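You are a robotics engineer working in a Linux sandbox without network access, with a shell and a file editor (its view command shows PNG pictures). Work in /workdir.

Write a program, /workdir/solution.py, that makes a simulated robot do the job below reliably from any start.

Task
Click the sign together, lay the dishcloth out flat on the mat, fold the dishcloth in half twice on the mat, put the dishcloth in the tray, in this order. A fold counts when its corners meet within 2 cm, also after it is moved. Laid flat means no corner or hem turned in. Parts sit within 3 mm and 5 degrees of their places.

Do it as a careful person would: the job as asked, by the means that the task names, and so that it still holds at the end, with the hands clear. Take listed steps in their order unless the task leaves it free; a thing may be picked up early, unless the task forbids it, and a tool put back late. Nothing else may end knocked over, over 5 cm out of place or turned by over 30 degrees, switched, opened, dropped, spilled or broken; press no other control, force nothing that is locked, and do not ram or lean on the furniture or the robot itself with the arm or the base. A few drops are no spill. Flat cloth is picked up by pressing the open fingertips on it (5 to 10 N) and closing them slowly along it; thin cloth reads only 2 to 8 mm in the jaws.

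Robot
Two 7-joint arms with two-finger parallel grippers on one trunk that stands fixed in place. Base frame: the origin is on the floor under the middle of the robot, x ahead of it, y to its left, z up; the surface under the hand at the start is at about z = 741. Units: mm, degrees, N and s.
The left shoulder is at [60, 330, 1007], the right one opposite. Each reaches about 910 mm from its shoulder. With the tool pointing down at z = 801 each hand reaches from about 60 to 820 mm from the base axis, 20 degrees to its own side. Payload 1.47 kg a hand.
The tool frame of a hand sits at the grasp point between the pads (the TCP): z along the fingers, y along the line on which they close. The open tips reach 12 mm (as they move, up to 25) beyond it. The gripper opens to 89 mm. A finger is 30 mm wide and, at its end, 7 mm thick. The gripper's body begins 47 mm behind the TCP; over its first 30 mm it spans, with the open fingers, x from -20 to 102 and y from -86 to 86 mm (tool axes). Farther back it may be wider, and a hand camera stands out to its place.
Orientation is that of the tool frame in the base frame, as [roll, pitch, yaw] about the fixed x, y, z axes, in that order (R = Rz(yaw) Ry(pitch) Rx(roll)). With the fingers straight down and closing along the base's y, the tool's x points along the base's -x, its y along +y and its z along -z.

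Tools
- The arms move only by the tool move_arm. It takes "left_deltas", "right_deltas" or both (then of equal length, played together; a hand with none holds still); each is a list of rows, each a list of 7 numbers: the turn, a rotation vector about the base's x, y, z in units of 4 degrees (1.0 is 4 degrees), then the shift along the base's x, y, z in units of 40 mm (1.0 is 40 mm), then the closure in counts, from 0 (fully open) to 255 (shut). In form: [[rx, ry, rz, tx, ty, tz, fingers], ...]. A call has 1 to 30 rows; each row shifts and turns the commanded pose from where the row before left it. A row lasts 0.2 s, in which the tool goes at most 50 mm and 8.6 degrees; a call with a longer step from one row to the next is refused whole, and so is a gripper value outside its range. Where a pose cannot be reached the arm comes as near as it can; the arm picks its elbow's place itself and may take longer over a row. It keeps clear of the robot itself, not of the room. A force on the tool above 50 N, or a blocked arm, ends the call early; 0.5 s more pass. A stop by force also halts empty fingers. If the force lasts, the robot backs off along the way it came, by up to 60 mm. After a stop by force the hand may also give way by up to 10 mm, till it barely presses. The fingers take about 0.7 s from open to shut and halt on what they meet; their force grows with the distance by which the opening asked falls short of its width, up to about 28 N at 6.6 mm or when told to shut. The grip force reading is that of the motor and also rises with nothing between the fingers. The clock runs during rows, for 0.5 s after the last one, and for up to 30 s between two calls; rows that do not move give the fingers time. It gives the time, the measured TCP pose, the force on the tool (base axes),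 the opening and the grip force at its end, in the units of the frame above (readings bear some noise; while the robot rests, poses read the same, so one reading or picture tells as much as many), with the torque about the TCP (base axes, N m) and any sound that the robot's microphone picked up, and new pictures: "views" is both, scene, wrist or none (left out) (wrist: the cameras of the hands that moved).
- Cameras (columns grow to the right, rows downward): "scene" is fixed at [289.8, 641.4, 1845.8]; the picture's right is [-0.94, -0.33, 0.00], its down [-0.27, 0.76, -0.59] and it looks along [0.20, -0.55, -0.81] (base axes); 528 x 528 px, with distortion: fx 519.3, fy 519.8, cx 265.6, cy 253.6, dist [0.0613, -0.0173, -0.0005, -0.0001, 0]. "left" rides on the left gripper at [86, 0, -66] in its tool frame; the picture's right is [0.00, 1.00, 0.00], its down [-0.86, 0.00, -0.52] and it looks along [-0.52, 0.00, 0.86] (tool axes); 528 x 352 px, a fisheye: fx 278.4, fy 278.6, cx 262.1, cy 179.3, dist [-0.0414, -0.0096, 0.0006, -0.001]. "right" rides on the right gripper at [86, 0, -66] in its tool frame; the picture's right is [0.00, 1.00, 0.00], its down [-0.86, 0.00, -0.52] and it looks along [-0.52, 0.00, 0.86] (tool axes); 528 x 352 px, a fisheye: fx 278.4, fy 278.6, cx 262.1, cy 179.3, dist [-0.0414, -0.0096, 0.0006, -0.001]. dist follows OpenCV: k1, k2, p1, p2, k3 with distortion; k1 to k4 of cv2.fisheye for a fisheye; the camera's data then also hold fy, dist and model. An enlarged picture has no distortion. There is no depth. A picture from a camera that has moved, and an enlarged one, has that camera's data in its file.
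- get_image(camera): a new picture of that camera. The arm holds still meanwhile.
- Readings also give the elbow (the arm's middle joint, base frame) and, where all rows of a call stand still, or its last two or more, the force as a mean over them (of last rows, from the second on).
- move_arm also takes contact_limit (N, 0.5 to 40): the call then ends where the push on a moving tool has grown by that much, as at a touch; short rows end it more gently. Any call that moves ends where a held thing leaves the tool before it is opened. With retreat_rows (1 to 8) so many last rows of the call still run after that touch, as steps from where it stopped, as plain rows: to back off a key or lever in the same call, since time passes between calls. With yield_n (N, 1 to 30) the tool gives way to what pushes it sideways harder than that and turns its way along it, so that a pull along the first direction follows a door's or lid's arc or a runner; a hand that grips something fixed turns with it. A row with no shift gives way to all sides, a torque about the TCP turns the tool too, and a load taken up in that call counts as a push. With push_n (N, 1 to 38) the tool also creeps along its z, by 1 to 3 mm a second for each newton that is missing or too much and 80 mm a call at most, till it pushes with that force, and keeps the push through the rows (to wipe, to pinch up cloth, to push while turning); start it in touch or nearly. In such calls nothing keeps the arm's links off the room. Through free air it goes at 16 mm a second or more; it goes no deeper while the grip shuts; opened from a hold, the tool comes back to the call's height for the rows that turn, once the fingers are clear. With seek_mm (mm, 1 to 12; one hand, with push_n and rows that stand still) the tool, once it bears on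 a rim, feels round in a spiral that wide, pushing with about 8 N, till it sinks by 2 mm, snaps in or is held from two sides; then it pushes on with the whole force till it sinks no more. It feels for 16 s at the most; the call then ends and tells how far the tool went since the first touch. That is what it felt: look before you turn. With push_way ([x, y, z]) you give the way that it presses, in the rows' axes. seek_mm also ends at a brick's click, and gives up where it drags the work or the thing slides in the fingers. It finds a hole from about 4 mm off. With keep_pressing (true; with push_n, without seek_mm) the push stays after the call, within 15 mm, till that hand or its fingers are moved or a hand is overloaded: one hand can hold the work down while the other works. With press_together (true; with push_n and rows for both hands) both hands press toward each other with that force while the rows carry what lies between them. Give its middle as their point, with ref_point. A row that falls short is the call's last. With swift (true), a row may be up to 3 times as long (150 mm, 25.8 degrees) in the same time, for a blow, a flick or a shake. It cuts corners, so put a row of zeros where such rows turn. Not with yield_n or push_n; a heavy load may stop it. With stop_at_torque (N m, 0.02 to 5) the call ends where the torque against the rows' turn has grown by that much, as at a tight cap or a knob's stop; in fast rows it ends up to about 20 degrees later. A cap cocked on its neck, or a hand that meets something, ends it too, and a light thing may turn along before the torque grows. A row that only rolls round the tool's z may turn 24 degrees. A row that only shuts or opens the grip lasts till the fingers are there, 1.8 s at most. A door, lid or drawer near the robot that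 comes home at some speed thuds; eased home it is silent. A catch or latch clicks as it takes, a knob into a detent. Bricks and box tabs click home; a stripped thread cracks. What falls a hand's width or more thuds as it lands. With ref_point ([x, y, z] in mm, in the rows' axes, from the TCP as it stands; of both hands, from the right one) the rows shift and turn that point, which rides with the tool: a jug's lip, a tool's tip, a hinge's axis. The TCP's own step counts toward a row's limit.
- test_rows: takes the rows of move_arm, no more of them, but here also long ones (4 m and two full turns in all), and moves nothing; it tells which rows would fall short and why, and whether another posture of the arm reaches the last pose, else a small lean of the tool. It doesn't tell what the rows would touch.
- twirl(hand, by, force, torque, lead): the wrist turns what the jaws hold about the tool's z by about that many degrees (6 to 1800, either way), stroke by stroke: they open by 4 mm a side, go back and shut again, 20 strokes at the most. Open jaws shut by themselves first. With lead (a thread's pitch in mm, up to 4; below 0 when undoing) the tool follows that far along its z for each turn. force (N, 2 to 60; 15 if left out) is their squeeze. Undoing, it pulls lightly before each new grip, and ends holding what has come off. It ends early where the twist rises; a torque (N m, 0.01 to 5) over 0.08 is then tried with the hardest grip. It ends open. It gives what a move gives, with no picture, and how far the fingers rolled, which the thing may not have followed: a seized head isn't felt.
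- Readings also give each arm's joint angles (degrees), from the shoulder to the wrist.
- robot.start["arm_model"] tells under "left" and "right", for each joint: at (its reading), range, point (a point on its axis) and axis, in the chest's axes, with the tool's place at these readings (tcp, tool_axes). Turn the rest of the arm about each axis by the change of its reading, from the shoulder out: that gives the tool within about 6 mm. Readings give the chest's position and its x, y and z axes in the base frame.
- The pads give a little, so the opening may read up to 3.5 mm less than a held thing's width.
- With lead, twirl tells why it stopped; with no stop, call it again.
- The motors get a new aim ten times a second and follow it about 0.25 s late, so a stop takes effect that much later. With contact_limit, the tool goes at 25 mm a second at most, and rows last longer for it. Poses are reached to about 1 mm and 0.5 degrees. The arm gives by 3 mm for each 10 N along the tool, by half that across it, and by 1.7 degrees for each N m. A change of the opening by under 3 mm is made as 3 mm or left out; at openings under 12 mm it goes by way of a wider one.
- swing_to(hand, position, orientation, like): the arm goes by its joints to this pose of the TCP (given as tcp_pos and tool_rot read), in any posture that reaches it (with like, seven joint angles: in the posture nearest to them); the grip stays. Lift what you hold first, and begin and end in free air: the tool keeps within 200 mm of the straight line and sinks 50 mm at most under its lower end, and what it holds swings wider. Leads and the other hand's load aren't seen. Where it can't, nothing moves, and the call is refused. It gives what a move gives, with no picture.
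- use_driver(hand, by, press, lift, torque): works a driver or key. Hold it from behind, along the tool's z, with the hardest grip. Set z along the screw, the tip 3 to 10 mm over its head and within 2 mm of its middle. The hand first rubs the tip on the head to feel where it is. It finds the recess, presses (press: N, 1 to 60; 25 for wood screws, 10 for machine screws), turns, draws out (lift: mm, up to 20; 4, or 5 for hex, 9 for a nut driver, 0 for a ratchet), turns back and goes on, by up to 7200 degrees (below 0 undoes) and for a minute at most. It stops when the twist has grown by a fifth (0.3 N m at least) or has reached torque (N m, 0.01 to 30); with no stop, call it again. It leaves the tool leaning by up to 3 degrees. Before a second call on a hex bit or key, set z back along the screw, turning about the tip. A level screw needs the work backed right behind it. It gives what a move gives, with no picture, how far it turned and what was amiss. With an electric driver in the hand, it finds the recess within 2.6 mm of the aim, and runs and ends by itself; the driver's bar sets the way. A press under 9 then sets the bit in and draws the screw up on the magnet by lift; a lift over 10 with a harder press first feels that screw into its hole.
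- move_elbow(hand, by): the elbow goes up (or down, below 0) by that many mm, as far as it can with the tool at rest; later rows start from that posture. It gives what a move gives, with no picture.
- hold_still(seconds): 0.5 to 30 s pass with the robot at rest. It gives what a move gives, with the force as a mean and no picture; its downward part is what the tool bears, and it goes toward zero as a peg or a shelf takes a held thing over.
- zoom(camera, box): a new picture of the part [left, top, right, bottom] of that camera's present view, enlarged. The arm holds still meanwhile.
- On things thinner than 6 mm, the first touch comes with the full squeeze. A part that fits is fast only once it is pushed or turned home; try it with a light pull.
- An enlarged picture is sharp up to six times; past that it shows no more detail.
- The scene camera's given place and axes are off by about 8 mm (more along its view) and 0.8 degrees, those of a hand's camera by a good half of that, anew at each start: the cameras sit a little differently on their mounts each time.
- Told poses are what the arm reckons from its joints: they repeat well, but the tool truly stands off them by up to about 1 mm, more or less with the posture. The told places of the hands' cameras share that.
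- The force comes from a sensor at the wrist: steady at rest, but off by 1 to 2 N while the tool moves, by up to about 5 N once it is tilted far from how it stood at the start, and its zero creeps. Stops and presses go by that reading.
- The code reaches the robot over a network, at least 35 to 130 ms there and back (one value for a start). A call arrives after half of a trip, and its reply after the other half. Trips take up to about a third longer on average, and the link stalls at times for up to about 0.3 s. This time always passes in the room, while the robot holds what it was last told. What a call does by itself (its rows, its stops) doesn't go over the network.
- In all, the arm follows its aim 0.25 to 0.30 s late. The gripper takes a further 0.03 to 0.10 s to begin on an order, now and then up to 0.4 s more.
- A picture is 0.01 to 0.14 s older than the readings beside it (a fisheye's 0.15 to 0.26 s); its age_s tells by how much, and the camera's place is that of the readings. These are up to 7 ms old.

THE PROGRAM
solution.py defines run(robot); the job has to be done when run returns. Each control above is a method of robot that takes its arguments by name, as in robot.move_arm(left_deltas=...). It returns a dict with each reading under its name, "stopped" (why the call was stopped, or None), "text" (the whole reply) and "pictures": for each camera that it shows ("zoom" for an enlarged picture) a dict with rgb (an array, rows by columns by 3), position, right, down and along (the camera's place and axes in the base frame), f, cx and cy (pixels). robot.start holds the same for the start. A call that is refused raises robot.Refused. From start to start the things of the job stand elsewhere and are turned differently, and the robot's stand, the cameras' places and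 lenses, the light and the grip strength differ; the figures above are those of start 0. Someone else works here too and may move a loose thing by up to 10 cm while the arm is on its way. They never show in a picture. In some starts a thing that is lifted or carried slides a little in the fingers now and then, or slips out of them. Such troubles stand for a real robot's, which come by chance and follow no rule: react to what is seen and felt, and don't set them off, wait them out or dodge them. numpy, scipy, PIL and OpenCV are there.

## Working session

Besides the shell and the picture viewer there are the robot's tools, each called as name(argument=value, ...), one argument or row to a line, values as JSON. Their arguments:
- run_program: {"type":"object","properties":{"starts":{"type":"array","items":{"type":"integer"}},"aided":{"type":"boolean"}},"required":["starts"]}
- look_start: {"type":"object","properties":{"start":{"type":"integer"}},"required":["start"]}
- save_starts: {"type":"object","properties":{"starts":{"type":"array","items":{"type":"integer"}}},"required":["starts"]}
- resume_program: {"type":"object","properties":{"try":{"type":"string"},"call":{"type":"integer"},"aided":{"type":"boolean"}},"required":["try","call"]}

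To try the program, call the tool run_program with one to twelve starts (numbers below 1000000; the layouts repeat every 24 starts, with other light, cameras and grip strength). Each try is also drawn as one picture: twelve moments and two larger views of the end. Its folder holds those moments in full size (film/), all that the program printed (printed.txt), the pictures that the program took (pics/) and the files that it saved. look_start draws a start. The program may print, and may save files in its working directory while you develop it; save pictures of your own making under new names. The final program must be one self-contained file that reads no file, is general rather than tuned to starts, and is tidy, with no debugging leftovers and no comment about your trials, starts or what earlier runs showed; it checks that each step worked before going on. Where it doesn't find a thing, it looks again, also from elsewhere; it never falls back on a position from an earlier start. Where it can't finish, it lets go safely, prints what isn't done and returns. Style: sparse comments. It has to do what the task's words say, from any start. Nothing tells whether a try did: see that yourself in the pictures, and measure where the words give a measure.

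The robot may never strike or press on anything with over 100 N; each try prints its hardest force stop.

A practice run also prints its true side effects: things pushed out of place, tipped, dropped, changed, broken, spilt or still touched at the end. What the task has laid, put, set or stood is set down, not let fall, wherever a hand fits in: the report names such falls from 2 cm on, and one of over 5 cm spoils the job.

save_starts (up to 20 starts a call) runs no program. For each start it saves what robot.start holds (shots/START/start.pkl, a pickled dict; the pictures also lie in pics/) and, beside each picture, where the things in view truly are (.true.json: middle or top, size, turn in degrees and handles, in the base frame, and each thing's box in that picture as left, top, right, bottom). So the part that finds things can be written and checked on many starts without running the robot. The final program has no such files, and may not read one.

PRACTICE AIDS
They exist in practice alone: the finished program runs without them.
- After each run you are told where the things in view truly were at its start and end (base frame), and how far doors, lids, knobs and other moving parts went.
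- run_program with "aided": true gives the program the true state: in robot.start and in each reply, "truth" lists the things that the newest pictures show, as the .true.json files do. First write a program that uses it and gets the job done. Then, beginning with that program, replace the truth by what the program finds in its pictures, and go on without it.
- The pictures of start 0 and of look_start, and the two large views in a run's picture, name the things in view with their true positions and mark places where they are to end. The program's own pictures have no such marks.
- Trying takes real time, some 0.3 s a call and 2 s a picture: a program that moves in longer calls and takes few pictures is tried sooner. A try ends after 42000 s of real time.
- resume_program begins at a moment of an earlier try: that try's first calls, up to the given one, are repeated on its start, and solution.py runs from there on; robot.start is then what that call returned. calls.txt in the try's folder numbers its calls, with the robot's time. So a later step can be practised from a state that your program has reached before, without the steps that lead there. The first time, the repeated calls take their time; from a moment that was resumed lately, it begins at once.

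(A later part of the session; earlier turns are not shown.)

```bash
cd /workdir; cat src/d_parts.py; cat src/c_fit.py
```

```text
# ---------------------------------------------------------------- the parts of the sign

def tint(weights):
    """A likeness made of weighted sums of the logarithms of red, green and blue."""
    return lambda view: np.log(cv2.GaussianBlur(view.rgb, (0, 0), 0.7) + 4) @ np.float32(weights)


def gleam(view):
    """Steel differs from the ground in hue and is lighter than its own shadow; its highlights are cut off."""
    light = tint((0.4, 0.3, 0.3))(view)
    ground = np.log(cv2.medianBlur(np.uint8(view.rgb @ (0.4, 0.3, 0.3)), 151) + 4.0)
    return np.dstack([HUE(view), 0.95 * np.minimum(light - ground, 0.12)])


Grip = collections.namedtuple("Grip", "take hold width firm drawback")
WARM, RED, YELLOW, DARK = map(tint, ((1, 0, -1), (1, -1, 0), (0, 1, -1), (1, 0, -1.7)))
SOOTY = tint(((1, 3.5), (0, -3.5), (-1.7, 0)))
HUE = tint(np.kron(((1.5, 0.75), (0, -1.5), (-1.5, 0.75)), (1, -1)))
ANY = tint(np.kron(((0.3, 1, 0.5), (0.3, 0, -1), (0.3, -1, 0.5)), (1, -1)))


class Part:
    """Its own x runs along it and its z points up in the finished sign; the origin is in the middle of its underside."""

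    solid, handles, spins = [], [], (0, 180)
    travel, resists, takes, slack = 11, 6, 37, 0
    shade, levels, core, lies, raised, facing = "black", (0.4,), 1, [(np.eye(3), 0)], 0, 0
    lettering = ()

    def __init__(self, p, R):
        self.holder, self.host, self.local = None, None, (np.array(p, float), R)
        self.confirmed, self.touches_cloth, self.fallen, self.fumbled, self.missed = False, False, False, 0, 0

    @property
    def pose(self):
        carrier = self.holder or self.host
        return self.local if carrier is None else (carrier.p + carrier.R @ self.local[0], carrier.R @ self.local[1])

    def place(self, p, R, holder=None, host=None):
        self.holder, self.host = holder, host
        carrier = holder or host
        self.local = (p, R) if carrier is None else (carrier.R.T @ (p - carrier.p), carrier.R.T @ R)

    p = property(lambda self: self.pose[0])
    R = property(lambda self: self.pose[1])
    height = property(lambda self: max(piece[:, 2].max() for piece in self.solid))
    centre = property(lambda self: self.p + self.R[:, 2] * self.height / 2)
    crown = height
    upright = property(lambda self: self.R[2, 2] > 0.8)
    name = property(lambda self: type(self).__name__.lower())

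    def stands_on(self, other):
        return self is other or (self.host is not None and self.host.stands_on(other))

    def pieces(self):
        return placed(self.solid, *self.pose)

    def boxes(self):
        return boxed(self.solid, *self.pose)

    def balls(self):
        balls = np.vstack([balls_in(piece.min(0) - 1, piece.max(0) + 1, 6) for piece in self.solid])
        return np.c_[balls[:, :3] @ self.local[1].T + self.local[0], balls[:, 3]]

    def marrow(self):
        """Points well inside it, in its own frame and about its centre."""
        boxes = boxed(self.solid, -Z * self.height / 2, np.eye(3))
        return np.vstack([Box(box.centre, box.R, np.maximum(1.4 * box.half, 2 * box.half - 5)).lattice()[::5] for box in boxes])

    def look(self):
        """The pieces whose outline shows in a picture, and the likeness that shows it."""
        return self.solid, DARK

    def guesses(self):
        """The poses that a rough sighting leaves open."""
        return [(self.p + self.R @ shift, self.R) for shift in (0 * Y, 5 * Y, -5 * Y)]

    def read(self, view):
        """The outline of a toppled part leaves open where its top is; the lettering settles that."""
        side = unit(view.origin - self.centre) @ self.R[:, 1]
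        if self.lettering and abs(self.R[2, 2]) < 0.95 and abs(side) > 0.4:
            band = block(range(-18, 19), (np.sign(side) * self.solid[0][:, 1].max(),), self.lettering)
            bands = np.array([band, band * (1, 1, -1) + Z * self.height])
            lettered, blank = sample(self.look()[1](view), view.project(bands @ self.R.T + self.p)).std(1)
            if lettered < blank:
                self.place(2 * self.centre - self.p, self.R @ turn(Y, 180))

    def rests(self, spot):
        """Poses in which it can be put aside."""
        return [(spot, turn(Z, yaw)) for yaw in range(0, 360, 30)]

    def shifts(self, spot):
        """Poses in which a toppled part lies with its top toward the robot, so that a hand can stand it up."""
        spins = [turn(Z, yaw - bearing(self.R[:, 2])) for yaw in range(135, 226, 15) if abs(self.R[2, 2]) < 0.5]
        return [(at(spot, self.centre[2] + 1) + spin @ (self.p - self.centre), spin @ self.R) for spin in spins]

    def stances(self):
        """The orientations that it may take on as the fingers close, each with its drawback."""
        return [(self.R, 0.0)]

    def leans(self):
        return range(-60, 61, 10)

    def grips(self):
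        p, R = self.pose
        floor = min(piece[:, 2].min() for piece in self.pieces())
        grips = []
        for (middle, size, firm), (stance, drawback), axis in itertools.product(self.handles, self.stances(), range(3)):
            width = size[axis]
            if abs(stance[2, axis]) > 0.75 or width > 80:
                continue
            for y, lean in itertools.product((stance[:, axis], -stance[:, axis]), self.leans()):
                z = turn(y, lean) @ unit(y * y[2] - Z)
                axes = np.stack([np.cross(y, z), y, z], 1)
                tips = p + stance @ middle + 10 * z
                lowest = tips[2] - 15 * abs(axes[2, 0]) - (width / 2 + 12) * abs(y[2])
                tcp = tips + Z * max(0, floor + 1.3 - lowest) - tip(width) * z
                awkward = drawback + (width > 40) + 2 * (not firm) + (lean / 45) ** 2 * (self.name != "post")
                grips.append(Grip((R.T @ (tcp - p), R.T @ axes), (stance.T @ (tcp - p), stance.T @ axes),
                                  width, firm and width < 40, awkward))
        return grips


class Foot(Part):
    solid = [block((-55, 55), (-27.5, 27.5), (0, 14)), *(barrel([(4.4, 14), (4.4, 25)], x) for x in (-32, 32))]
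    face = np.vstack([block((d - 55, 55 - d), (d - 27.5, 27.5 - d), (z,)) for d, z in ((0.25, 11.3), (0.9, 13), (3, 14))])

    def look(self):
        return [self.face], WARM


class Post(Part):
    """Polished: only what faces up shows, for the rest mirrors the table."""

    solid = [barrel([(9, 0), (9, 60)]), barrel([(4.4, 60), (4.4, 68.5), (3, 71)])]
    handles = [((0, 0, 35), (18, 18, 71), True), ((0, 0, 14), (18, 18, 99), False), ((0, 0, 52), (18, 18, 99), False)]
    spins, shade, levels, core, lies = range(0, 360, 20), "steel", (0.8,), (0.85, 0.65, 1), [(turn(Y, 90), 0), (np.eye(3), 0.3)]
    slack = property(lambda self: 0 if self.upright else 0.6)

    def look(self):
        if self.upright:
            return self.solid, ANY
        up = self.R[2]
        side = unit(np.cross(up, Z))
        arc = [s * side * across + up * height for across, height in ((7.4, 3), (6.4, 6.4), (3.4, 8.3)) for s in (1, -1)]
        return [np.array([q * scale + Z * z for q in arc for z in ends]) for scale, ends in ((1, (0, 60)), (0.55, (60, 70.5)))], gleam

    def guesses(self):
        ways = [self.R] if self.upright else [self.R, self.R @ turn(Y, 180)]
        return [(self.centre - R[:, 2] * back, R) for R in ways for back in ((35.5,) if self.upright else (18, 27, 36, 45))]

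    def rests(self, spot):
        return [(spot + Z * 9 - heading(yaw) * 35, turn(Z, yaw) @ turn(Y, 90)) for yaw in range(0, 360, 30)]

    def stances(self):
        if self.upright:
            return [(self.R @ turn(Z, spin), 0.0) for spin in range(0, 90, 15)]
        lying = turn(Z, bearing(self.R[:, 2])) @ turn(Y, np.degrees(np.arccos(self.R[2, 2])))
        return [(lying @ turn(Z, spin), (spin / 9) ** 2) for spin in (-14, -7, 0, 7, 14)]

    def leans(self):
        return (-70, -55, 55, 70) if self.upright else (-35, -20, 0, 20, 35)


class Frame(Part):
    solid = [block((-46.7, 46.7), (-9.8, 9.8), (0, 17)), *(block((38 * s, 47 * s), (-4.4, 4.4), (17, 55.5)) for s in (1, -1))]
    handles = [((0, 0, 8.5), (94, 20, 17), True), *(((x, 0, 42), (9, 99, 99), False) for x in (42.5, -42.5))]
    crown, levels, lies = 17, (0.28, 0.6), [(np.eye(3), 0), (turn(X, 90), 0.15)]

    def look(self):
        return self.solid, DARK if self.holder or self.host or self.R[2, 2] > 0.9 else SOOTY


class Card(Part):
    solid, travel, resists, takes = [block((-42, 42), (-0.8, 0.8), (0, 60))], 39, 22, 10
    handles, lettering = [((0, 0, 49), (84, 2, 99), True)], range(5, 14)
    shade, levels, lies, raised, facing = "yellow", (0.3, 0.6, 0.9), [(np.eye(3), 0), (turn(X, 90), 0.15)], 8, 0.5
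    flat = property(lambda self: abs(self.R[2, 1]) > 0.99)
    in_block = property(lambda self: self.R[2, 2] > 0.98 and not (self.holder or self.host))

    def look(self):
        return [block((-42, 42), (-0.7, 0.7), (13 * self.in_block, 60))], YELLOW

    def rests(self, spot):
        return []

    def stances(self):
        if not self.in_block:
            return [(self.R, 0.0)]
        return [(turn(Z, bearing(self.R[:, 0])) @ turn(X, lean), (lean / 4) ** 2) for lean in (-6, -3, 0, 3, 6)]


class Clip(Part):
    solid, travel, resists = [block((-34.8, 34.8), (-5.9, 5.9), (0, 29.7))], 10, 9.5
    handles, lettering = [((0, 0, 18), (70, 12, 99), True), ((0, 0, 15), (99, 99, 30), False)], range(21, 26)
    shade, levels, lies = "red", (0.5, 0.9), [(np.eye(3), 0), (turn(X, 90), 0.15)]

    def look(self):
        return self.solid, RED


def neighbours(rig, part):
    return [box for other in rig.parts if other is not part for box in other.boxes()] + rig.fixtures.get("block", []) + rig.fixtures["tray"]


def screens(rig, part):
    """What may stand between a camera and this part."""
    return neighbours(rig, part) + [box for hand in rig.hands for box in boxed(fingers(hand.width) + PALM, hand.p, hand.R)]


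def measure(rig, part, views, shift, twist, reaches=(8, 5, 3, 2, 1, 0.6), axes=np.eye(3)):
    """Fits the part and all on it to the pictures; it may shift and twist by about so much along the given axes."""
    (p, R), pivot, sights = part.pose, part.centre, []
    for member in (other for other in rig.parts if other.stands_on(part)):
        pieces, likeness = member.look()
        local = [(piece - pivot) @ axes for piece in placed(pieces, *member.pose)]
        sights += [(view, likeness(view), screens(rig, member), local) for view in views]
    p1, R1, support = fit(sights, pivot, axes, np.maximum([*shift, *twist], 0.01), reaches, part.slack)
    if support > 0.35:
        part.place(p1 + R1 @ axes.T @ (p - pivot), R1 @ axes.T @ R, part.holder, part.host)
    return support


def calibrate(hand, foot):
    """Finds how the camera really sits on the hand, from views of the foot's top."""
    eye, p, R = hand.eye, at(foot.p, TABLE), foot.R
    hand.other.park()
    spots = eye.vantages(p, hand.outward(p) + np.arange(-90, 91, 30), (15, 35, 55), (215, 260))
    chosen = sorted(spots, key=lambda spot: spot[3])[:1]
    for _ in range(min(6, len(spots) - 1)):
        chosen.append(max(spots, key=lambda spot: min(norm(turn_between(spot[1], other[1])) for other in chosen) - spot[3]))
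    seen = []
    for spot in sorted(chosen, key=lambda spot: spot[2][6]):
        hand.go(*spot[:3])
        view = eye.zoom(p, 165)
        p1, R1, support = fit([(view, WARM(view), screens(hand.rig, foot), [foot.face])], p, R,
                              (8, 8, 8, 2, 2, 3), (16, 12, 8, 5, 3, 2, 1, 0.6, 0.4), spacing=2)
        if support > 0.6:
            seen.append((view, view.project(foot.face @ R1.T + p1)))
    if len(seen) < 4:
        raise Failed("the foot is not where it was seen")

    def misses(v):
        face = foot.face @ (turn(Z, v[9]) @ R).T + p + v[6:9]
        return np.ravel([(view.mounted(v[:6]).project(face) - corners) * norm(p - view.origin) / view.focal[0]
                         for view, corners in seen])

    v = least_squares(lambda v: np.r_[misses(v) / 0.4, v[:3] / 4, v[3:6] / 0.4, v[8] / 0.5], np.zeros(10), loss="soft_l1").x
    if misses(v).std() > 0.8:
        raise Failed("the views of the foot do not agree")
    eye.mount, eye.calibrated = v[:6], True
    foot.place(at(p + v[6:9], TABLE), turn(Z, v[9]) @ R)
# ---------------------------------------------------------------- outlines

def block(x, y, z):
    return np.array(list(itertools.product(x, y, z)), float)


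def barrel(rings, x=0.0):
    """A convex body of revolution about z, from (radius, height) pairs."""
    return np.array([(x + r * cos(a), r * sin(a), z) for r, z in rings for a in range(0, 360, 15)])


def fingers(width):
    w, t = width / 2, tip(width)
    pieces = (block((-15, 15), (w, w + 7), (t - 40, t)), block((-10, 10), (w + 7, w + 14), (t - 40, t - 13)),
              block((-18, 18), (w - 1, w + 21), (t - 52, t - 33)), block((-19, 19), (max(w - 8, 2), w + 34), (t - 66, t - 50)),
              block((-20, 20), (max(w - 22, 0), w + 52), (t - 90, t - 62)))
    return [piece * (1, side, 1) for piece in pieces for side in (1, -1)]


PALM = [block((-52, 38), (-52, 52), (-260, -46)), block((30, 110), (-20, 20), (-125, -60))]


def placed(pieces, p, R):
    return [piece @ R.T + p for piece in pieces]


def stencil(view, pieces, margin=0.0):
    """The pixels that convex pieces cover, grown by a margin in pixels."""
    mask = np.zeros(view.rgb.shape[:2], np.uint8)
    for piece in pieces:
        ahead = piece[(piece - view.origin) @ view.axes[2] > 5]
        if len(ahead):
            hull = cv2.convexHull(np.clip(view.project(ahead) * 8, -30000, 30000).round().astype(np.int32))
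            cv2.fillConvexPoly(mask, hull, 1, shift=3)
    return cv2.distanceTransform(1 - mask, cv2.DIST_L2, 3) <= margin


def own_hand(view, margin):
    return stencil(view, placed(fingers(view.width), view.p, view.R), margin)


def sample(image, pixels):
    pixels = np.asarray(pixels, np.float32)
    flat = pixels.reshape(len(pixels), -1, 2)
    values = cv2.remap(image.astype(np.float32), flat, None, cv2.INTER_LINEAR, borderMode=cv2.BORDER_REPLICATE)
    return values.reshape(pixels.shape[:-1] + image.shape[2:])


def outline(view, pieces, screens, spacing):
    """Points on the outline of convex pieces that no screening box hides, and the outward normals in the picture."""
    flat = [view.project(piece).astype(np.float32) for piece in pieces]
    orders = [cv2.convexHull(corners, returnPoints=False)[:, 0] for corners in flat]
    points, normals = [], []
    for i, (piece, order) in enumerate(zip(pieces, orders)):
        for a, b in zip(order, np.roll(order, -1)):
            n = int(norm(piece[b] - piece[a]) / spacing + 0.6)
            along = flat[i][b] - flat[i][a]
            if n == 0 or norm(along) < 1.5:
                continue
            normal = unit([along[1], -along[0]])
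            line = piece[a] + (piece[b] - piece[a]) * (ramp(n) - 0.5 / n)[:, None]
            for point, outside in zip(line, (view.project(line) + 2 * normal).tolist()):
                if all(j == i or cv2.pointPolygonTest(flat[j][orders[j]], outside, False) < 0 for j in range(len(pieces))):
                    points.append(point)
                    normals.append(normal)
    points, normals = np.reshape(points, (-1, 3)), np.reshape(normals, (-1, 2))
    pixels = view.project(points)
    shown = ((pixels > 3) & (pixels < view.size - 4)).all(1)
    for box in screens:
        shown &= ~box.hides(view.origin, points, 1.5)
    return points[shown], normals[shown]


def edges(likeness, pixels, normals, reach):
    """Offset and height of the steepest fall in likeness along each normal; with several kinds of likeness any counts."""
    t = np.arange(-int(reach) - 4, int(reach) + 5)
    across = normals[:, None, None, ::-1] * (1, -1) * np.array([-2, 0, 2])[:, None]
    profile = sample(likeness, pixels[:, None, None] + normals[:, None, None] * t[:, None, None] + across).mean(2)
    fall = (profile[:, :-6] + 2 * profile[:, 1:-5] + 2 * profile[:, 2:-4]
            - 2 * profile[:, 4:-2] - 2 * profile[:, 5:-1] - profile[:, 6:]) / 5
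    fall, t = fall if likeness.ndim == 2 else norm(np.maximum(fall, 0)), t[3:-3]
    best = 1 + (fall * (1 - 0.3 * (t / t[-1]) ** 2))[:, 1:-1].argmax(1)
    a, b, c = (fall[np.arange(len(best)), best + k] for k in (-1, 0, 1))
    return t[best] + np.clip((a - c) / (2 * np.minimum(a - 2 * b + c, -1e-6)), -1, 1), b


def fit(sights, p, R, freedom, reaches=(6, 4, 2, 1, 0.7), slack=0.0, contrast=0.12, spacing=1.5):
    """Moves a model till its outline lies on the edges in the pictures.

    A sight is (view, likeness, screens, pieces); freedom is how far the model may be expected to shift and turn
    along its own axes, slack how far true edges may lie off it. Returns the pose and the share of the outline that an edge confirms.
    """
    freedom, state, support = np.array(freedom, float), np.zeros(6), 0.0

    def pose(v):
        return p + R @ (v[:3] * freedom[:3]), R @ Rotation.from_rotvec(v[3:] * freedom[3:], degrees=True).as_matrix()

    for reach in reaches:
        p1, R1 = pose(state)
        found, heights = [], []
        for view, likeness, screens, pieces in sights:
            points, normals = outline(view, placed(pieces, p1, R1), screens, spacing)
            if len(points):
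                scale = view.focal[0] / norm(points - view.origin)
                offsets, height = edges(likeness, view.project(points), normals, max(2, (reach + slack) * scale.mean()))
                found.append((view, (points - p1) @ R1, view.project(points) + normals * offsets[:, None], normals / scale[:, None]))
                heights.append(height)
        if sum(map(len, heights)) < 12:
            return p1, R1, 0.0
        heights = np.concatenate(heights)
        weights = np.clip(heights / contrast - 0.5, 0, 1)

        def misses(v):
            p2, R2 = pose(v)
            return np.concatenate([((view.project(local @ R2.T + p2) - target) * normal).sum(1) for view, local, target, normal in found])

        for _ in range(4):
            miss = misses(state)
            J = np.stack([(misses(state + 1e-3 * d) - miss) / 1e-3 for d in np.eye(6)], 1)
            weight = weights / (1 + (miss / (0.3 * reach + 2 * slack)) ** 2) ** 2 / (0.6 * reach) ** 2
            state = state - np.linalg.solve(J.T @ (J * weight[:, None]) + np.eye(6), J.T @ (weight * miss) + state)
        if reach >= 1:
            support = np.mean((np.abs(misses(state)) < reach + slack) & (heights > contrast))
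    return *pose(state), support
```

```bash
cd /workdir; ls runs/145_start77/; cat dev/e74.py; cat src/dbg.py | head -80; grep -n -iE "stop|force" runs/145_start77/printed.txt | head -30
```

```text
calls.txt
film
film.png
log.txt
m000.jpg
m001.jpg
m002.jpg
m003.jpg
m004.jpg
m005.jpg
m006.jpg
m007.jpg
m008.jpg
m009.jpg
m010.jpg
m011.jpg
m012.jpg
m013.jpg
m014.jpg
m015.jpg
m016.jpg
m017.jpg
m018.jpg
m019.jpg
m020.jpg
m021.jpg
m022.jpg
m023.jpg
m024.jpg
m025.jpg
m026.jpg
m027.jpg
m028.jpg
m029.jpg
m030.jpg
m031.jpg
m032.jpg
m033.jpg
m034.jpg
m035.jpg
m036.jpg
m037.jpg
m038.jpg
m039.jpg
m040.jpg
m041.jpg
m042.jpg
m043.jpg
m044.jpg
m045.jpg
m046.jpg
m047.jpg
m048.jpg
m049.jpg
m050.jpg
m051.jpg
m052.jpg
m053.jpg
m054.jpg
m055.jpg
m056.jpg
m057.jpg
m058.jpg
m059.jpg
m060.jpg
m061.jpg
m062.jpg
m063.jpg
m064.jpg
m065.jpg
m066.jpg
m067.jpg
m068.jpg
m069.jpg
m070.jpg
m071.jpg
m072.jpg
m073.jpg
m074.jpg
m075.jpg
m076.jpg
m077.jpg
m078.jpg
m079.jpg
m080.jpg
m081.jpg
m082.jpg
m083.jpg
m084.jpg
m085.jpg
m086.jpg
m087.jpg
m088.jpg
m089.jpg
m090.jpg
m091.jpg
m092.jpg
m093.jpg
m094.jpg
m095.jpg
m096.jpg
m097.jpg
m098.jpg
m099.jpg
m100.jpg
m101.jpg
m102.jpg
m103.jpg
m104.jpg
m105.jpg
m106.jpg
m107.jpg
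m108.jpg
m109.jpg
m110.jpg
m111.jpg
m112.jpg
m113.jpg
m114.jpg
m115.jpg
m116.jpg
m117.jpg
m118.jpg
m119.jpg
m120.jpg
m121.jpg
m122.jpg
m123.jpg
m124.jpg
m125.jpg
m126.jpg
m127.jpg
m128.jpg
m129.jpg
m130.jpg
m131.jpg
m132.jpg
m133.jpg
m134.jpg
m135.jpg
m136.jpg
m137.jpg
m138.jpg
m139.jpg
m140.jpg
m141.jpg
m142.jpg
m143.jpg
m144.jpg
m145.jpg
m146.jpg
m147.jpg
m148.jpg
m149.jpg
m150.jpg
m151.jpg
m152.jpg
m153.jpg
m154.jpg
m155.jpg
m156.jpg
m157.jpg
m158.jpg
m159.jpg
m160.jpg
m161.jpg
m162.jpg
m163.jpg
m164.jpg
m165.jpg
m166.jpg
m167.jpg
m168.jpg
m169.jpg
m170.jpg
m171.jpg
m172.jpg
m173.jpg
m174.jpg
m175.jpg
m176.jpg
m177.jpg
m178.jpg
m179.jpg
m180.jpg
m181.jpg
m182.jpg
m183.jpg
m184.jpg
m185.jpg
m186.jpg
m187.jpg
m188.jpg
m189.jpg
m190.jpg
m191.jpg
m192.jpg
m193.jpg
m194.jpg
m195.jpg
m196.jpg
m197.jpg
m198.jpg
m199.jpg
m200.jpg
m201.jpg
m202.jpg
m203.jpg
m204.jpg
m205.jpg
m206.jpg
m207.jpg
m208.jpg
m209.jpg
m210.jpg
m211.jpg
m212.jpg
m213.jpg
m214.jpg
m215.jpg
m216.jpg
m217.jpg
m218.jpg
m219.jpg
m220.jpg
m221.jpg
m222.jpg
m223.jpg
m224.jpg
m225.jpg
m226.jpg
m227.jpg
m228.jpg
m229.jpg
m230.jpg
m231.jpg
m232.jpg
m233.jpg
m234.jpg
m235.jpg
m236.jpg
m237.jpg
m238.jpg
m239.jpg
m240.jpg
m241.jpg
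m242.jpg
m243.jpg
m244.jpg
m245.jpg
m246.jpg
m247.jpg
m248.jpg
m249.jpg
m250.jpg
m251.jpg
m252.jpg
m253.jpg
m254.jpg
m255.jpg
m256.jpg
m257.jpg
m258.jpg
m259.jpg
m260.jpg
m261.jpg
m262.jpg
m263.jpg
m264.jpg
m265.jpg
m266.jpg
m267.jpg
m268.jpg
m269.jpg
m270.jpg
m271.jpg
m272.jpg
m273.jpg
m274.jpg
m275.jpg
m276.jpg
m277.jpg
m278.jpg
m279.jpg
m280.jpg
m281.jpg
m282.jpg
m283.jpg
m284.jpg
m285.jpg
m286.jpg
m287.jpg
m288.jpg
m289.jpg
m290.jpg
m291.jpg
m292.jpg
m293.jpg
m294.jpg
m295.jpg
m296.jpg
m297.jpg
m298.jpg
m299.jpg
m300.jpg
m301.jpg
m302.jpg
m303.jpg
m304.jpg
m305.jpg
m306.jpg
m307.jpg
m308.jpg
m309.jpg
m310.jpg
m311.jpg
m312.jpg
m313.jpg
m314.jpg
m315.jpg
m316.jpg
m317.jpg
m318.jpg
m319.jpg
m320.jpg
m321.jpg
m322.jpg
m323.jpg
m324.jpg
m325.jpg
m326.jpg
m327.jpg
m328.jpg
m329.jpg
m330.jpg
m331.jpg
m332.jpg
m333.jpg
m334.jpg
m335.jpg
m336.jpg
m337.jpg
m338.jpg
m339.jpg
m340.jpg
m341.jpg
m342.jpg
m343.jpg
m344.jpg
m345.jpg
m346.jpg
m347.jpg
m348.jpg
m349.jpg
m350.jpg
m351.jpg
m352.jpg
m353.jpg
m354.jpg
m355.jpg
m356.jpg
m357.jpg
m358.jpg
m359.jpg
m360.jpg
m361.jpg
m362.jpg
m363.jpg
m364.jpg
m365.jpg
m366.jpg
m367.jpg
m368.jpg
m369.jpg
m370.jpg
m371.jpg
m372.jpg
m373.jpg
m374.jpg
m375.jpg
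m376.jpg
m377.jpg
m378.jpg
m379.jpg
m380.jpg
m381.jpg
m382.jpg
m383.jpg
m384.jpg
m385.jpg
m386.jpg
m387.jpg
m388.jpg
m389.jpg
m390.jpg
m391.jpg
m392.jpg
m393.jpg
m394.jpg
m395.jpg
m396.jpg
pics
printed.txt
solution.py
CAP=2600; _click=click_in; DROPPED=set(); QUIET=True
NAMES={'post':'sign post','frame':'card frame','clip':'header clip','card':'offer card'}
def tt(rig,name):
    rig.call('get_image',camera='scene'); return [(fmt(t['centre']),t['yaw'],t['tilt']) for t in truth(rig,NAMES[name],False) or []]
def click_in(hand,foot,host,seat):
    part=hand.held; rig=hand.rig
    rng=np.random.default_rng(int(abs(foot.p[0]*1000+len(DROPPED))))
    if part.name not in DROPPED and (part.name!='post' or rng.random()<.5 or any(q.host for q in rig.parts)):
        DROPPED.add(part.name)
        p,R=tool_for(hand,compose(host.pose,seat)); hand.other.park(); mode=rng.choice(3)
        off=np.array([rng.uniform(-80,40),rng.choice((-1,1))*rng.uniform(40,140),50]) if mode==0 else np.array([*rng.normal(size=2)*(3 if mode==1 else 12),50])
        if mode==0: R=turn(Z,rng.uniform(-25,25))@turn(Y,-12)@R
        with contextlib.suppress(Failed): hand.go(p+Z*60,R); hand.move(p+off)
        hand.grip(45); hand.play([(None,None,None)]*4); hand.grip(0)
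        m='#%d DROP %s mode %d %s foot %s'%(len(LOG),part.name,mode,tt(rig,part.name),fmt(foot.p[:2])); print(m); dbg2(m)
        still_held(hand)
    _click(hand,foot,host,seat)
_hunt=hunt
def hunt(rig,kind,views):
    n=len(rig.parts); _hunt(rig,kind,views); print('#%d hunt'%len(LOG),kind.__name__,[fmt(q.centre) for q in rig.parts[n:]],tt(rig,kind.__name__.lower()))
_ho=hand_over
def hand_over(*a): print('#%d handover'%len(LOG)); _ho(*a)
_wo=way_out
def way_out(rig,part,spot): print('#%d drag'%len(LOG),part.name); return _wo(rig,part,spot)
def run(robot):
    global QUIET
    rig=Rig(robot); survey(rig)
    try: build_sign(rig); print('SIGN OK',len(LOG))
    except (Failed,Hopeless) as why: print('STOPPED',why,len(LOG))
    withdraw(rig)

# ======== development only
import pickle, time
np.set_printoptions(precision=2, suppress=True, linewidth=200)
LOG = []; CAP=1300; VERBOSE=False
_call = Rig.call
def _logged(self, control, **a):
    if len(LOG)>CAP: raise Hopeless("call cap")
    r = _call(self, control, **a); LOG.append(r); return r
Rig.call = _logged
def show(h, tag=''):
    r = h.rig.reading; s = h.side
    extra = ' / '.join(l for l in r['text'].split('\n') if l and not l.startswith(('left_', 'right_', 'chest', 'time', 'left joints', 'right joints')))
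    print(tag, '#%d' % len(LOG), 't', r['time'], s[0], r[s + '_tcp_pos'], r[s + '_tool_rot'], 'F', r[s + '_ft_force'], 'T', r[s + '_wrist_torque'], 'w', r[s + '_gripper_width'], 'q', np.round(r[s + '_joint angles']).astype(int).tolist(), extra)
def truth(rig, name, say=True):
    for r in LOG[::-1] + [rig.robot.start]:
        t = [t for t in r.get('truth') or [] if t['name'] == name]
        if t:
            if say: print('  T', name, [(k.get('centre', k.get('top')), k.get('yaw'), k.get('tilt'), k.get('foot_top_z')) for k in t])
            return t
def dzoom(h, P, size):
    p, R = h.p, h.R
    Q = np.array([[0, 1, 0], [-.8567, 0, -.5158], [-.5158, 0, .8567]]) @ (R.T @ (P - p) - [86, 0, -66])
    r = np.hypot(Q[0], Q[1]) + 1e-9; th = np.arctan2(r, Q[2]); d = th * (1 - .0414 * th ** 2)
    u = 278 * d * Q[:2] / r + [264, 176]; hw = min(174, size / 2 / norm(Q) * 278); u = np.clip(u, hw, [528 - hw, 352 - hw])
    return h.rig.call('zoom', camera=h.side, box=[int(u[0] - hw), int(u[1] - hw), int(u[0] + hw), int(u[1] + hw)])['pictures']['zoom']
def dlook(P, yaw, elev, dist):
    R = tool(yaw, 90 - elev + 31)
    return np.array(P) - R @ [-.5158, 0, .8567] * dist - R @ [86, 0, -66], R
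def nextcfg():
    import fcntl; lock=open('/workdir/dev/lock','w'); fcntl.flock(lock,fcntl.LOCK_EX)
    L = open('/workdir/dev/cfgs.txt').read().strip().split('\n'); open('/workdir/dev/cfgs.txt', 'w').write('\n'.join(L[1:]) + '\n'); print('CFG', L[0]); return eval('dict(%s)' % L[0])
def true_part(t):
    cls={'sign foot':Foot,'sign post':Post,'card frame':Frame,'offer card':Card,'header clip':Clip}[t['name']]
    R=turn(Z,t['yaw'])
    if cls is Post and t['tilt']>45: R=R@turn(Y,90)
    if cls is Card: R=R@turn(X,-t['tilt'])
    q=cls(np.zeros(3),R); q.place(np.array(t['centre'],float)-R[:,2]*q.height/2,R)
    if cls in (Foot,Frame) and q.p[2]<745: q.place(at(q.p,TABLE),R)
    return q
def true_scene(rig,T):
    M=np.array(T['mat'][0]['top']); F=at(M+[225,100,0],740)
    rig.parts=[Foot(F,turn(Z,-90))]+[true_part(t) for n in ('sign post','card frame','offer card','header clip') for t in T[n]]
    c=T['offer card'][0]; rig.fixtures['block']=[Box(at(np.array(c['centre'])-heading(c['yaw']+90)*1.5,TABLE+10),turn(Z,c['yaw']),(76,28,20))]
    t=T['show tray'][0]; rig.tray=Box(at(t['top'],772),turn(Z,t['yaw']+90),(412,280,64)); rig.fixtures['tray']=walls(rig.tray)
    t=T['leaflet'][0] if 'leaflet' in T else dict(centre=F+[185,30,0],yaw=-90)
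    c=np.array(t['centre'],float); R=turn(Z,t['yaw'])
    rig.fixtures['leaflet']=[Box(at(c,873)+R@[0,s*46,0],R@turn(X,s*19),(420,10,282)) for s in (1,-1)]
    return M
_measure=measure; SHOTS=[]; KEEP=False; KEEP_HUNT=True; MUTE=None
def measure(rig,part,views,*a,**k):
    p0,R0=part.centre,part.R; before=part.pose; s=_measure(rig,part,views,*a,**k)
    if KEEP: pickle.dump(dict(name=part.name,before=before,after=part.pose,held=bool(part.holder),a=a,k=k,screens=[(b.centre,b.R,b.half*2) for b in screens(rig,part)],views=[({**v.picture,'rgb':cv2.imencode('.png',v.picture['rgb'])[1]},v.p,v.R,v.width,v.mount) for v in views]),open('m%03d.pkl'%len(SHOTS),'wb'))
    if MUTE is not None: MUTE.append(s)
    else: (dbg if s<.62 or norm(part.centre-p0)>3.5 else dbg2)('  meas m%d'%len(SHOTS),part.name,'sup %.2f'%s,part.centre.round(1),'d',(part.centre-p0).round(1),turn_between(R0,part.R).round(1))
    for v in views:
        im=(255*(v.rgb/255)**.7).astype(np.uint8); pts=np.vstack([outline(v,placed(m.look()[0],*m.pose),screens(rig,m),2)[0] for m in rig.parts if m.stands_on(part)])
        for u in v.project(pts): cv2.circle(im,tuple((u*8).round().astype(int).tolist()),11,(0,255,0),-1,shift=3)
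        cv2.putText(im,'%d %s %.2f'%(len(LOG),part.name,s),(5,30),0,1,(255,0,255),2); cv2.imwrite('m%03d.jpg'%len(SHOTS),im[...,::-1]); SHOTS.append(0)
    return s
def all_truth(rig):
    T={}
    for r in [rig.robot.start]+LOG:
        for t in r.get('truth') or []: T.setdefault(t['name'],{})[tuple(np.round(np.array(t.get('centre',t.get('top')))/30)) if 'post' in t['name'] else 0]=t
    return {k:list(v.values()) for k,v in T.items()}

def dbg2(*a): print('#%d'%len(LOG),*a,file=open('log.txt','a'))
def dbg(*a): dbg2(*a); QUIET or print('#%d'%len(LOG),*a)
QUIET=True
def _failed(self,*a):
    import traceback; dbg2('FAILED',*a,'<',' '.join(f.name for f in traceback.extract_stack()[-2:-7:-1])); Exception.__init__(self,*a)
Failed.__init__=_failed
_rec=recognise
def recognise(rig,part,eye):
    global MUTE
    MUTE=[]; ok=_rec(rig,part,eye); (dbg2 if ok else dbg)(' rec m%d'%len(SHOTS),part.name,ok,np.round(MUTE,2),part.centre.round()); MUTE=None
    return ok
def corners_true(rig,fresh=False):
    if fresh: rig.call('get_image',camera='scene')
    t=truth(rig,'dishcloth',False)
21:STOPPED the card could not be fitted 616
```

```bash
cd /workdir; cat runs/145_start77/printed.txt; grep -nE "FAILED|DROP|PLAN|DRAG|HAND" runs/145_start77/log.txt | tail -50; grep -c . runs/145_start77/calls.txt
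```

```text
#117 DROP post mode 1 [('[738,-223,749]', 125.0, 90), ('[614,63,756]', 35.0, 106)] foot [665,49]
Trying again: the post slipped out of the fingers.
Trying again: the post is not in its place.
#287 DROP frame mode 0 [('[648,214,769]', -50.0, 1)] foot [665,50]
Trying again: the frame slipped out of the fingers.
#359 DROP card mode 2 [('[665,50,878]', -91.0, 32)] foot [665,51]
Trying again: the left hand did not arrive: out of reach.
Trying again: the card is not seen in the fingers.
Trying again: the card is not seen in the fingers.
Trying again: the card is not seen in the fingers.
Trying again: the card is not seen in the fingers.
Trying again: the card is not seen in the fingers.
Trying again: the card is not seen in the fingers.
Trying again: the card is not seen in the fingers.
Trying again: the card is not seen in the fingers.
Trying again: the card is not seen in the fingers.
Trying again: the card is not seen in the fingers.
Trying again: the card is not seen in the fingers.
Trying again: the card is not seen in the fingers.
Trying again: the card is not seen in the fingers.
STOPPED the card could not be fitted 616
15:#101 PLAN post right True
17:#118 #117 DROP post mode 1 [('[738,-223,749]', 125.0, 90), ('[614,63,756]', 35.0, 106)] foot [665,49]
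18:#118 FAILED the post slipped out of the fingers < still_held click_in mount build_sign run
25:#133 FAILED the post is not in its place < make_sure mount build_sign run <module>
28:#139 PLAN post right True
59:#207 PLAN post right False
63:#228 PLAN post left True
77:#268 PLAN frame right True
79:#288 #287 DROP frame mode 0 [('[648,214,769]', -50.0, 1)] foot [665,50]
80:#288 FAILED the frame slipped out of the fingers < still_held click_in mount build_sign run
83:#295 PLAN frame left True
109:#340 PLAN card left True
111:#360 #359 DROP card mode 2 [('[665,50,878]', -91.0, 32)] foot [665,51]
112:#362 FAILED the left hand did not arrive: out of reach < move go click_in click_in mount
125:#383 FAILED the card is not seen in the fingers < find_in_fingers sight_in click_in click_in mount
139:#409 FAILED the card is not seen in the fingers < find_in_fingers sight_in click_in click_in mount
151:#425 FAILED the card is not seen in the fingers < find_in_fingers sight_in click_in click_in mount
165:#451 FAILED the card is not seen in the fingers < find_in_fingers sight_in click_in click_in mount
177:#467 FAILED the card is not seen in the fingers < find_in_fingers sight_in click_in click_in mount
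189:#483 FAILED the card is not seen in the fingers < find_in_fingers sight_in click_in click_in mount
201:#499 FAILED the card is not seen in the fingers < find_in_fingers sight_in click_in click_in mount
213:#515 FAILED the card is not seen in the fingers < find_in_fingers sight_in click_in click_in mount
225:#531 FAILED the card is not seen in the fingers < find_in_fingers sight_in click_in click_in mount
239:#557 FAILED the card is not seen in the fingers < find_in_fingers sight_in click_in click_in mount
251:#573 FAILED the card is not seen in the fingers < find_in_fingers sight_in click_in click_in mount
265:#599 FAILED the card is not seen in the fingers < find_in_fingers sight_in click_in click_in mount
277:#615 FAILED the card is not seen in the fingers < find_in_fingers sight_in click_in click_in mount
278:#620 FAILED the left hand did not arrive: stopped in row 2 (left hand): the force on the tool passed its limit at 124 N (the readings are from after the stop); the commanded pose is now the measured one < move set_down put_aside withdraw run
623
```

```bash
cd /workdir; head -12 runs/145_start80/printed.txt; sed -n 14,60p runs/145_start80/log.txt | cut -c1-170
```

```text
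#188 DROP post mode 2 [('[724,10,749]', 119.0, 90), ('[665,131,790]', -125.0, 0)] foot [666,100]
Trying again: the post slipped out of the fingers.
Trying again: the post is not in its place.
#353 hunt Post [] [('[441,-40,750]', 180.0, 90), ('[665,131,790]', -125.0, 0)]
Trying again: the post has been moved.
Trying again: the post has been moved.
Trying again: the post has been moved.
Trying again: the post has been moved.
#718 hunt Post [] [('[441,-40,750]', 180.0, 90), ('[665,131,790]', -125.0, 0)]
Trying again: the post has been moved.
#865 hunt Post ['[442,-40,744]'] [('[441,-40,750]', 180.0, 90), ('[665,131,790]', -125.0, 0)]
#866 drag post
#104  rec m28 post True [0.5  0.73 0.7  0.72 0.7  0.9  0.9  0.53] [612. 263. 749.]
#104 PLAN post right True
#110   meas m28 post sup 0.94 [ 803.  -182.9  748.5] d [-0.5 -0.7  0. ] [-0.  -0.   0.3]
#122   meas m29 post sup 0.75 [667.1 132.9 839.6] d [ 2.2  0.7 -0.3] [-0.6  0.8  0. ]
#122   meas m31 post sup 0.59 [665.1 131.2 843.8] d [-0.2 -1.2 -0.6] [-2.9  5.2  0. ]
#122   meas m33 post sup 0.33 [663.9 131.6 835.7] d [0. 0. 0.] [0. 0. 0.]
#122   meas m35 post sup 0.65 [667. 133. 835.] d [2.1 0.8 3.1] [-0.6  0.9  0. ]
#122   meas m37 post sup 0.57 [664.9 131.8 839.6] d [-0.4 -0.7  3.3] [-3.1  5.2  0. ]
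#122   meas m39 post sup 0.47 [666.  132.7 831.8] d [2.1 1.1 4.2] [ 0.7 -1.1 -0. ]
#122   meas m41 post sup 0.48 [666.8 132.9 823.5] d [ 1.9  0.6 -0.4] [-0.7  1.1  0. ]
#122   meas m43 post sup 0.57 [664.6 131.3 828.1] d [-0.7 -1.1 -0.2] [-0.6  1.1  0. ]
#122   meas m45 post sup 0.38 [666.2 132.7 822.9] d [2.3 1.  3.3] [ 2.  -3.5 -0. ]
#124   meas m47 foot sup 0.78 [665.7 100.4 752.2] d [ 0.7 -0.2 -0.3] [0.  0.  0.1]
#129 post 0 0 left [0.03 0.81 1.34] [-0.1  0.6  0.8]
#130       [-0.4 -0.3 -0.3] [-0.4  1.9  3.5]  
#131       [ 0.   0.4 -0.4] [-0.2  1.1  7.4]  
#132       [-0.5  0.  -0.8] [-0.3  1.5 10. ]  
#133       [-0.3  0.9 -0.7] [-0.9  0.8 13.7]  
#134       [-0.2  1.2 -1.5] [ 1.8  3.5 15.1]  snap
#145   meas m49 foot sup 0.89 [667.4  98.6 752.2] d [ 1.7 -1.8 -0. ] [-0.   0.   0.3]
#145   meas m50 post sup 0.94 [668.1 131.1 787.5] d [ 1.   0.5 -1.7] [-0.2  0.1 -0. ]
#145 check post 0.94 -1.7
#157 cover [[-167,524,0],[-218,263,-64],[105,119,1],[193,345,0]]
#157 cover m0.83 a0.87 yaw -24 at [-34,314] warp 19 err 57
#172 near cloth post 81.0 False
#172  rec m60 post True [0.52 0.81 0.81 0.79 0.71 0.98 0.98 0.55 0.56] [612. 263. 749.]
#172 PLAN post left True
#176   meas m60 post sup 0.94 [612.5 262.  748.6] d [ 0.2 -0.7 -0. ] [ 0. -0.  0.]
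#189 #188 DROP post mode 2 [('[724,10,749]', 119.0, 90), ('[665,131,790]', -125.0, 0)] foot [666,100]
#189 FAILED the post slipped out of the fingers < still_held click_in mount build_sign run
#195   meas m61 foot sup 0.94 [666.8  98.6 752.1] d [ 1.1 -1.7 -0.1] [-0.   0.   0.2]
#195   meas m62 post sup 0.15 [667.   66.6 789.1] d [0. 0. 0.] [0. 0. 0.]
#195 check post 0.15 0.0
#202   meas m63 foot sup 0.94 [665.9 100.3 752.2] d [ 0.2 -0.1 -0. ] [ 0.   0.  -0.4]
#202   meas m64 post sup 0.13 [665.8  68.3 789.2] d [0. 0. 0.] [0. 0. 0.]
#202 check post 0.13 0.0
#202 FAILED the post is not in its place < make_sure mount build_sign run <module>
#208 near cloth post 200.0 False
#208  rec m74 post True [0.92 0.92 0.49 0.45 0.44 0.56 0.73 0.66 0.15] [726.  12. 750.]
#208 PLAN post left False
#212   meas m74 post sup 0.90 [726.3  10.5 750.5] d [ 0.5 -1.7  0.6] [-0.   0.   0.3]
#228  rec m84 post False [0.1  0.11 0.07 0.07 0.07 0.07 0.11 0.09 0.  ] [440. -38. 750.]
#232  rec m93 post False [0.28 0.33 0.55 0.54 0.43 0.55 0.55 0.38 0.37] [440. -38. 750.]
#236  rec m102 post False [0.22 0.28 0.57 0.57 0.51 0.51 0.42 0.28 0.4 ] [440. -38. 750.]
#263  rec m111 post False [0.52 0.52 0.34 0.27 0.22 0.27 0.41 0.46 0.35] [442. -34. 749.]
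#267  rec m120 post False [0.26 0.31 0.55 0.55 0.43 0.46 0.33 0.3  0.23] [442. -34. 749.]
#271  rec m129 post False [0.22 0.29 0.58 0.58 0.49 0.51 0.51 0.26 0.38] [442. -34. 749.]
```

```bash
cd /workdir; grep -nE "FAILED|DROP|PLAN|DRAG|HAND" runs/145_start78/log.txt | cut -c1-260 | tail -22; echo; grep -nE "FAILED|DROP|PLAN|DRAG|HAND" runs/145_start80/log.txt | cut -c1-260 | tail -16; cat lg.sh ov.sh
```

```text
127:#403 FAILED the hands cannot reach the cloth < best_pair plan_hand_over fetch mount build_sign
128:#403 FAILED the hands cannot reach the cloth < best_pair plan_hand_over fetch mount build_sign
129:#403 FAILED the hands cannot reach the cloth < best_pair plan_hand_over fetch mount build_sign
130:#403 FAILED the hands cannot reach the cloth < best_pair plan_hand_over fetch mount build_sign
131:#403 FAILED the hands cannot reach the cloth < best_pair plan_hand_over fetch mount build_sign
132:#403 FAILED the hands cannot reach the cloth < best_pair plan_hand_over fetch mount build_sign
133:#403 FAILED the hands cannot reach the cloth < best_pair plan_hand_over fetch mount build_sign
134:#403 FAILED the hands cannot reach the cloth < best_pair plan_hand_over fetch mount build_sign
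135:#403 FAILED the hands cannot reach the cloth < best_pair plan_hand_over fetch mount build_sign
136:#403 FAILED the hands cannot reach the cloth < best_pair plan_hand_over fetch mount build_sign
137:#403 FAILED the hands cannot reach the cloth < best_pair plan_hand_over fetch mount build_sign
138:#403 FAILED the hands cannot reach the cloth < best_pair plan_hand_over fetch mount build_sign
139:#403 FAILED the hands cannot reach the cloth < best_pair plan_hand_over fetch mount build_sign
140:#403 FAILED the hands cannot reach the cloth < best_pair plan_hand_over fetch mount build_sign
141:#403 DRAG card left 2.30694271217477 [667,45,740] [-117,-43,0] [[-32,-95,0],[-95,32,0],[0,0,-100]]
144:#418 HANDOVER right 14.172271186777373 6.345090431141246 [465,-89,816] [-84,42,34] [[87,-43,-24],[-44,-90,0],[-22,11,-97]]
147:#442 FAILED the left arm was stopped: stopped (left hand): the force on the tool passed its limit at 61 N (the readings are from after the stop); the commanded pose is now the measured one < swing swing swing go click_in
148:#443 FAILED swing_to was refused: it found no way there; nothing moved < call _logged swing swing go
149:#443 FAILED swing_to was refused: it found no way there; nothing moved < call _logged swing swing swing
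169:#516 PLAN clip left True
171:#533 #532 DROP clip mode 1 [('[664,152,896]', 91.0, 2)] foot [665,151]
172:#533 FAILED the clip slipped out of the fingers < still_held click_in mount build_sign run

332:#1112 FAILED the left arm was stopped: stopped (left hand): the force on the tool passed its limit at 66 N (the readings are from after the stop); the commanded pose is now the measured one < swing swing go click_in click_in
383:#1181 FAILED the card does not go in < click_in click_in mount build_sign run
429:#1247 FAILED the card is not in its place < make_sure mount build_sign run <module>
455:#1383 PLAN card left True
457:#1389 FAILED the card has been moved < look_again pick fetch mount build_sign
483:#1528 PLAN card left True
485:#1534 FAILED the card has been moved < look_again pick fetch mount build_sign
498:#1615 PLAN card left True
500:#1621 FAILED the card has been moved < look_again pick fetch mount build_sign
513:#1704 PLAN card left True
515:#1710 FAILED the card has been moved < look_again pick fetch mount build_sign
529:#1796 PLAN card right True
531:#1802 FAILED the card has been moved < look_again pick fetch mount build_sign
535:#1815 DRAG card left 14.383216541295884 [693,134,778] [-80,96,0] [[8,99,-8],[70,-11,-70],[-71,0,-71]]
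556:#1936 DRAG card left 7.699476698050666 [635,93,778] [-108,-63,0] [[22,-98,0],[-98,-22,0],[0,0,-100]]
557:#1938 FAILED the left arm was stopped: stopped (left hand): the force on the tool passed its limit at 56 N (the readings are from after the stop); the commanded pose is now the measured one < swing go approach slide fetch
#!/bin/bash
# lg.sh rundir from to
awk -v a=$2 -v b=$3 '{n=substr($1,2)+0} n>=a&&n<=b' runs/$1/log.txt | grep -v "^#[0-9]*       *\[" | grep -v "near cloth" | sed 's/the commanded pose is now the measured one//; s/  */ /g' | cut -c1-${4:-150}
#!/bin/bash
# ov.sh cols W run:idx ...
cd /workdir; rm -f tmp/a.png; python3 - "$@" <<'Q'
import sys,cv2,numpy as np
exec(open('tmp/lib.py').read().split('def save')[1].split('def closeups')[0].join(['def save','']))
save('a.png',[cv2.imread('runs/%s/m%03d.jpg'%(a.split(':')[0],int(a.split(':')[1])))[...,::-1] for a in sys.argv[3:]],int(sys.argv[1]),int(sys.argv[2]))
Q
```

```bash
cd /workdir; ./ov.sh 4 350 145_start80:{77,85,86,95,104,105,122,123}; sed -n 440,445p runs/145_start78/calls.txt | cut -c1-330; sed -n 1110,1114p runs/145_start80/calls.txt | cut -c1-330; ./lg.sh 145_start80 1080 1113 200 | tail -8
```

```text
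440 688.9 s swing_to
441 691.1 s swing_to
442 693.0 s swing_to
443 694.6 s move_arm
444 696.2 s swing_to
445 697.5 s swing_to
1110 1746.2 s swing_to
1111 1747.8 s swing_to
1112 1749.3 s swing_to
1113 1751.6 s swing_to
1114 1753.2 s swing_to
#1101 meas m1296 card sup 0.17 [665. 94.3 904.8] d [0. 0. 0.] [0. 0. 0.]
#1101 meas m1298 card sup 0.25 [665. 106.1 904.8] d [0. 0. 0.] [0. 0. 0.]
#1101 meas m1300 card sup 0.24 [665. 100.2 896.3] d [0. 0. 0.] [0. 0. 0.]
#1101 meas m1302 card sup 0.20 [665. 94.3 896.8] d [0. 0. 0.] [0. 0. 0.]
#1101 meas m1304 card sup 0.25 [665. 106.1 896.8] d [0. 0. 0.] [0. 0. 0.]
#1101 FAILED the card is not seen in the fingers < find_in_fingers sight_in click_in click_in mount
#1108 rec m1309 foot True [0.85 0.75 0.69] [664. 100. 753.]
#1112 FAILED the left arm was stopped: stopped (left hand): the force on the tool passed its limit at 66 N (the readings are from after the stop); < swing swing go click_in click_in
```

View /workdir/tmp/a.png

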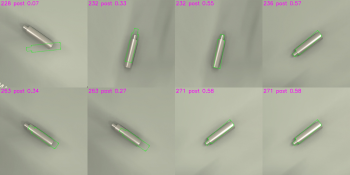

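```bash
cd /workdir; ./ov.sh 3 1200 145_start80:{86,95,123}; ls runs/145_start80/pics | sed -n 1,3p; ls runs/145_start80/pics | grep -E "^(228|232|236|263|271)"; cat tmp/lib.py | cut -c1-220
```

```text
000_left.json
000_left.png
000_right.json
263_zoom.json
263_zoom.png
import glob,pickle
exec(''.join(open(f).read() for f in sorted(glob.glob('/workdir/src/[a-z]_*.py')))+open('/workdir/src/dbg.py').read())
class Fake:
    def __init__(s,n): s.start=pickle.load(open(f'/workdir/shots/{n}/start.pkl','rb'))
def survey(n):
    d=glob.glob(f'/workdir/runs/04[45]_start{n+24}/out.pkl')[0]; o=pickle.load(open(d,'rb'))
    T={}
    for t in o.pop('truth'): T.setdefault(t['name'],[]).append(t)
    return {k:View(*v) for k,v in o.items()},T
def save(name,ims,cols,W=1600):
    ims=[np.clip(i,0,255).astype(np.uint8) for i in ims]; ims=[cv2.cvtColor(i,cv2.COLOR_GRAY2RGB) if i.ndim==2 else i for i in ims]
    h=max(i.shape[0] for i in ims); w=max(i.shape[1] for i in ims); out=np.zeros((h*((len(ims)+cols-1)//cols),w*cols,3),np.uint8)
    for k,i in enumerate(ims): out[h*(k//cols):,w*(k%cols):][:i.shape[0],:i.shape[1]]=i
    if out.shape[1]>W: out=cv2.resize(out,(W,out.shape[0]*W//out.shape[1]),interpolation=cv2.INTER_AREA)
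    cv2.imwrite('/workdir/tmp/'+name,out[...,::-1])
def closeups(n):
    o=pickle.load(open(f'/workdir/runs/046_start{n}/out.pkl','rb')); return {k:View(*v) for k,v in o.items()}
def overlay(v,pieces,hidden=None,g=.6,sp=1.5):
    im=(255*(v.rgb/255)**g).astype(np.uint8).copy()
    pts,nr=outline(v,pieces,hidden or [],sp)
    for u in v.project(pts): cv2.circle(im,tuple((u*8).round().astype(int).tolist()),9,(255,255,0),-1,shift=3)
    return im
def dark(v): return -np.log(cv2.GaussianBlur(v.rgb[...,2],(0,0),.8)+12)
import json
def picview(f,mount,width=89):
    j=json.load(open(f[:-3]+'json')); pic={k:(np.array(v) if not isinstance(v,str) else v) for k,v in j.items()}; pic['rgb']=cv2.imread(f)[...,::-1]
    A=np.array([j[k] for k in ('right','down','along')]); R=A.T@np.array([[0,1,0],[-cos(31.1),0,-sin(31.1)],[-sin(31.1),0,cos(31.1)]])
    return View(pic,pic['position']-R@[86,0,-66],R,width,np.array(mount))
def unpack(t):
    pic=dict(t[0]); pic['rgb']=cv2.imdecode(pic['rgb'],1); return View(pic,*t[1:])
KINDS={'foot':Foot,'post':Post,'frame':Frame,'card':Card,'clip':Clip}
def dataset(pat='runs/06[01]_start*/data.pkl'):
    for f in sorted(glob.glob(pat)):
        o=pickle.load(open(f,'rb')); rig=Rig(Fake(0)); st=o['state']; rig.mat,rig.low,rig.high=st['mat'],st['low'],st['high']
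        rig.fixtures={k:[Box(*b) for b in v] for k,v in st['fixtures'].items()}
        rig.parts=[KINDS[n](*pose) for n,pose in st['parts'] if n!='post']+[true_part(t) for t in o['truth'].get('sign post',[])]
        yield int(f.split('start')[1].split('/')[0]),rig,o
```

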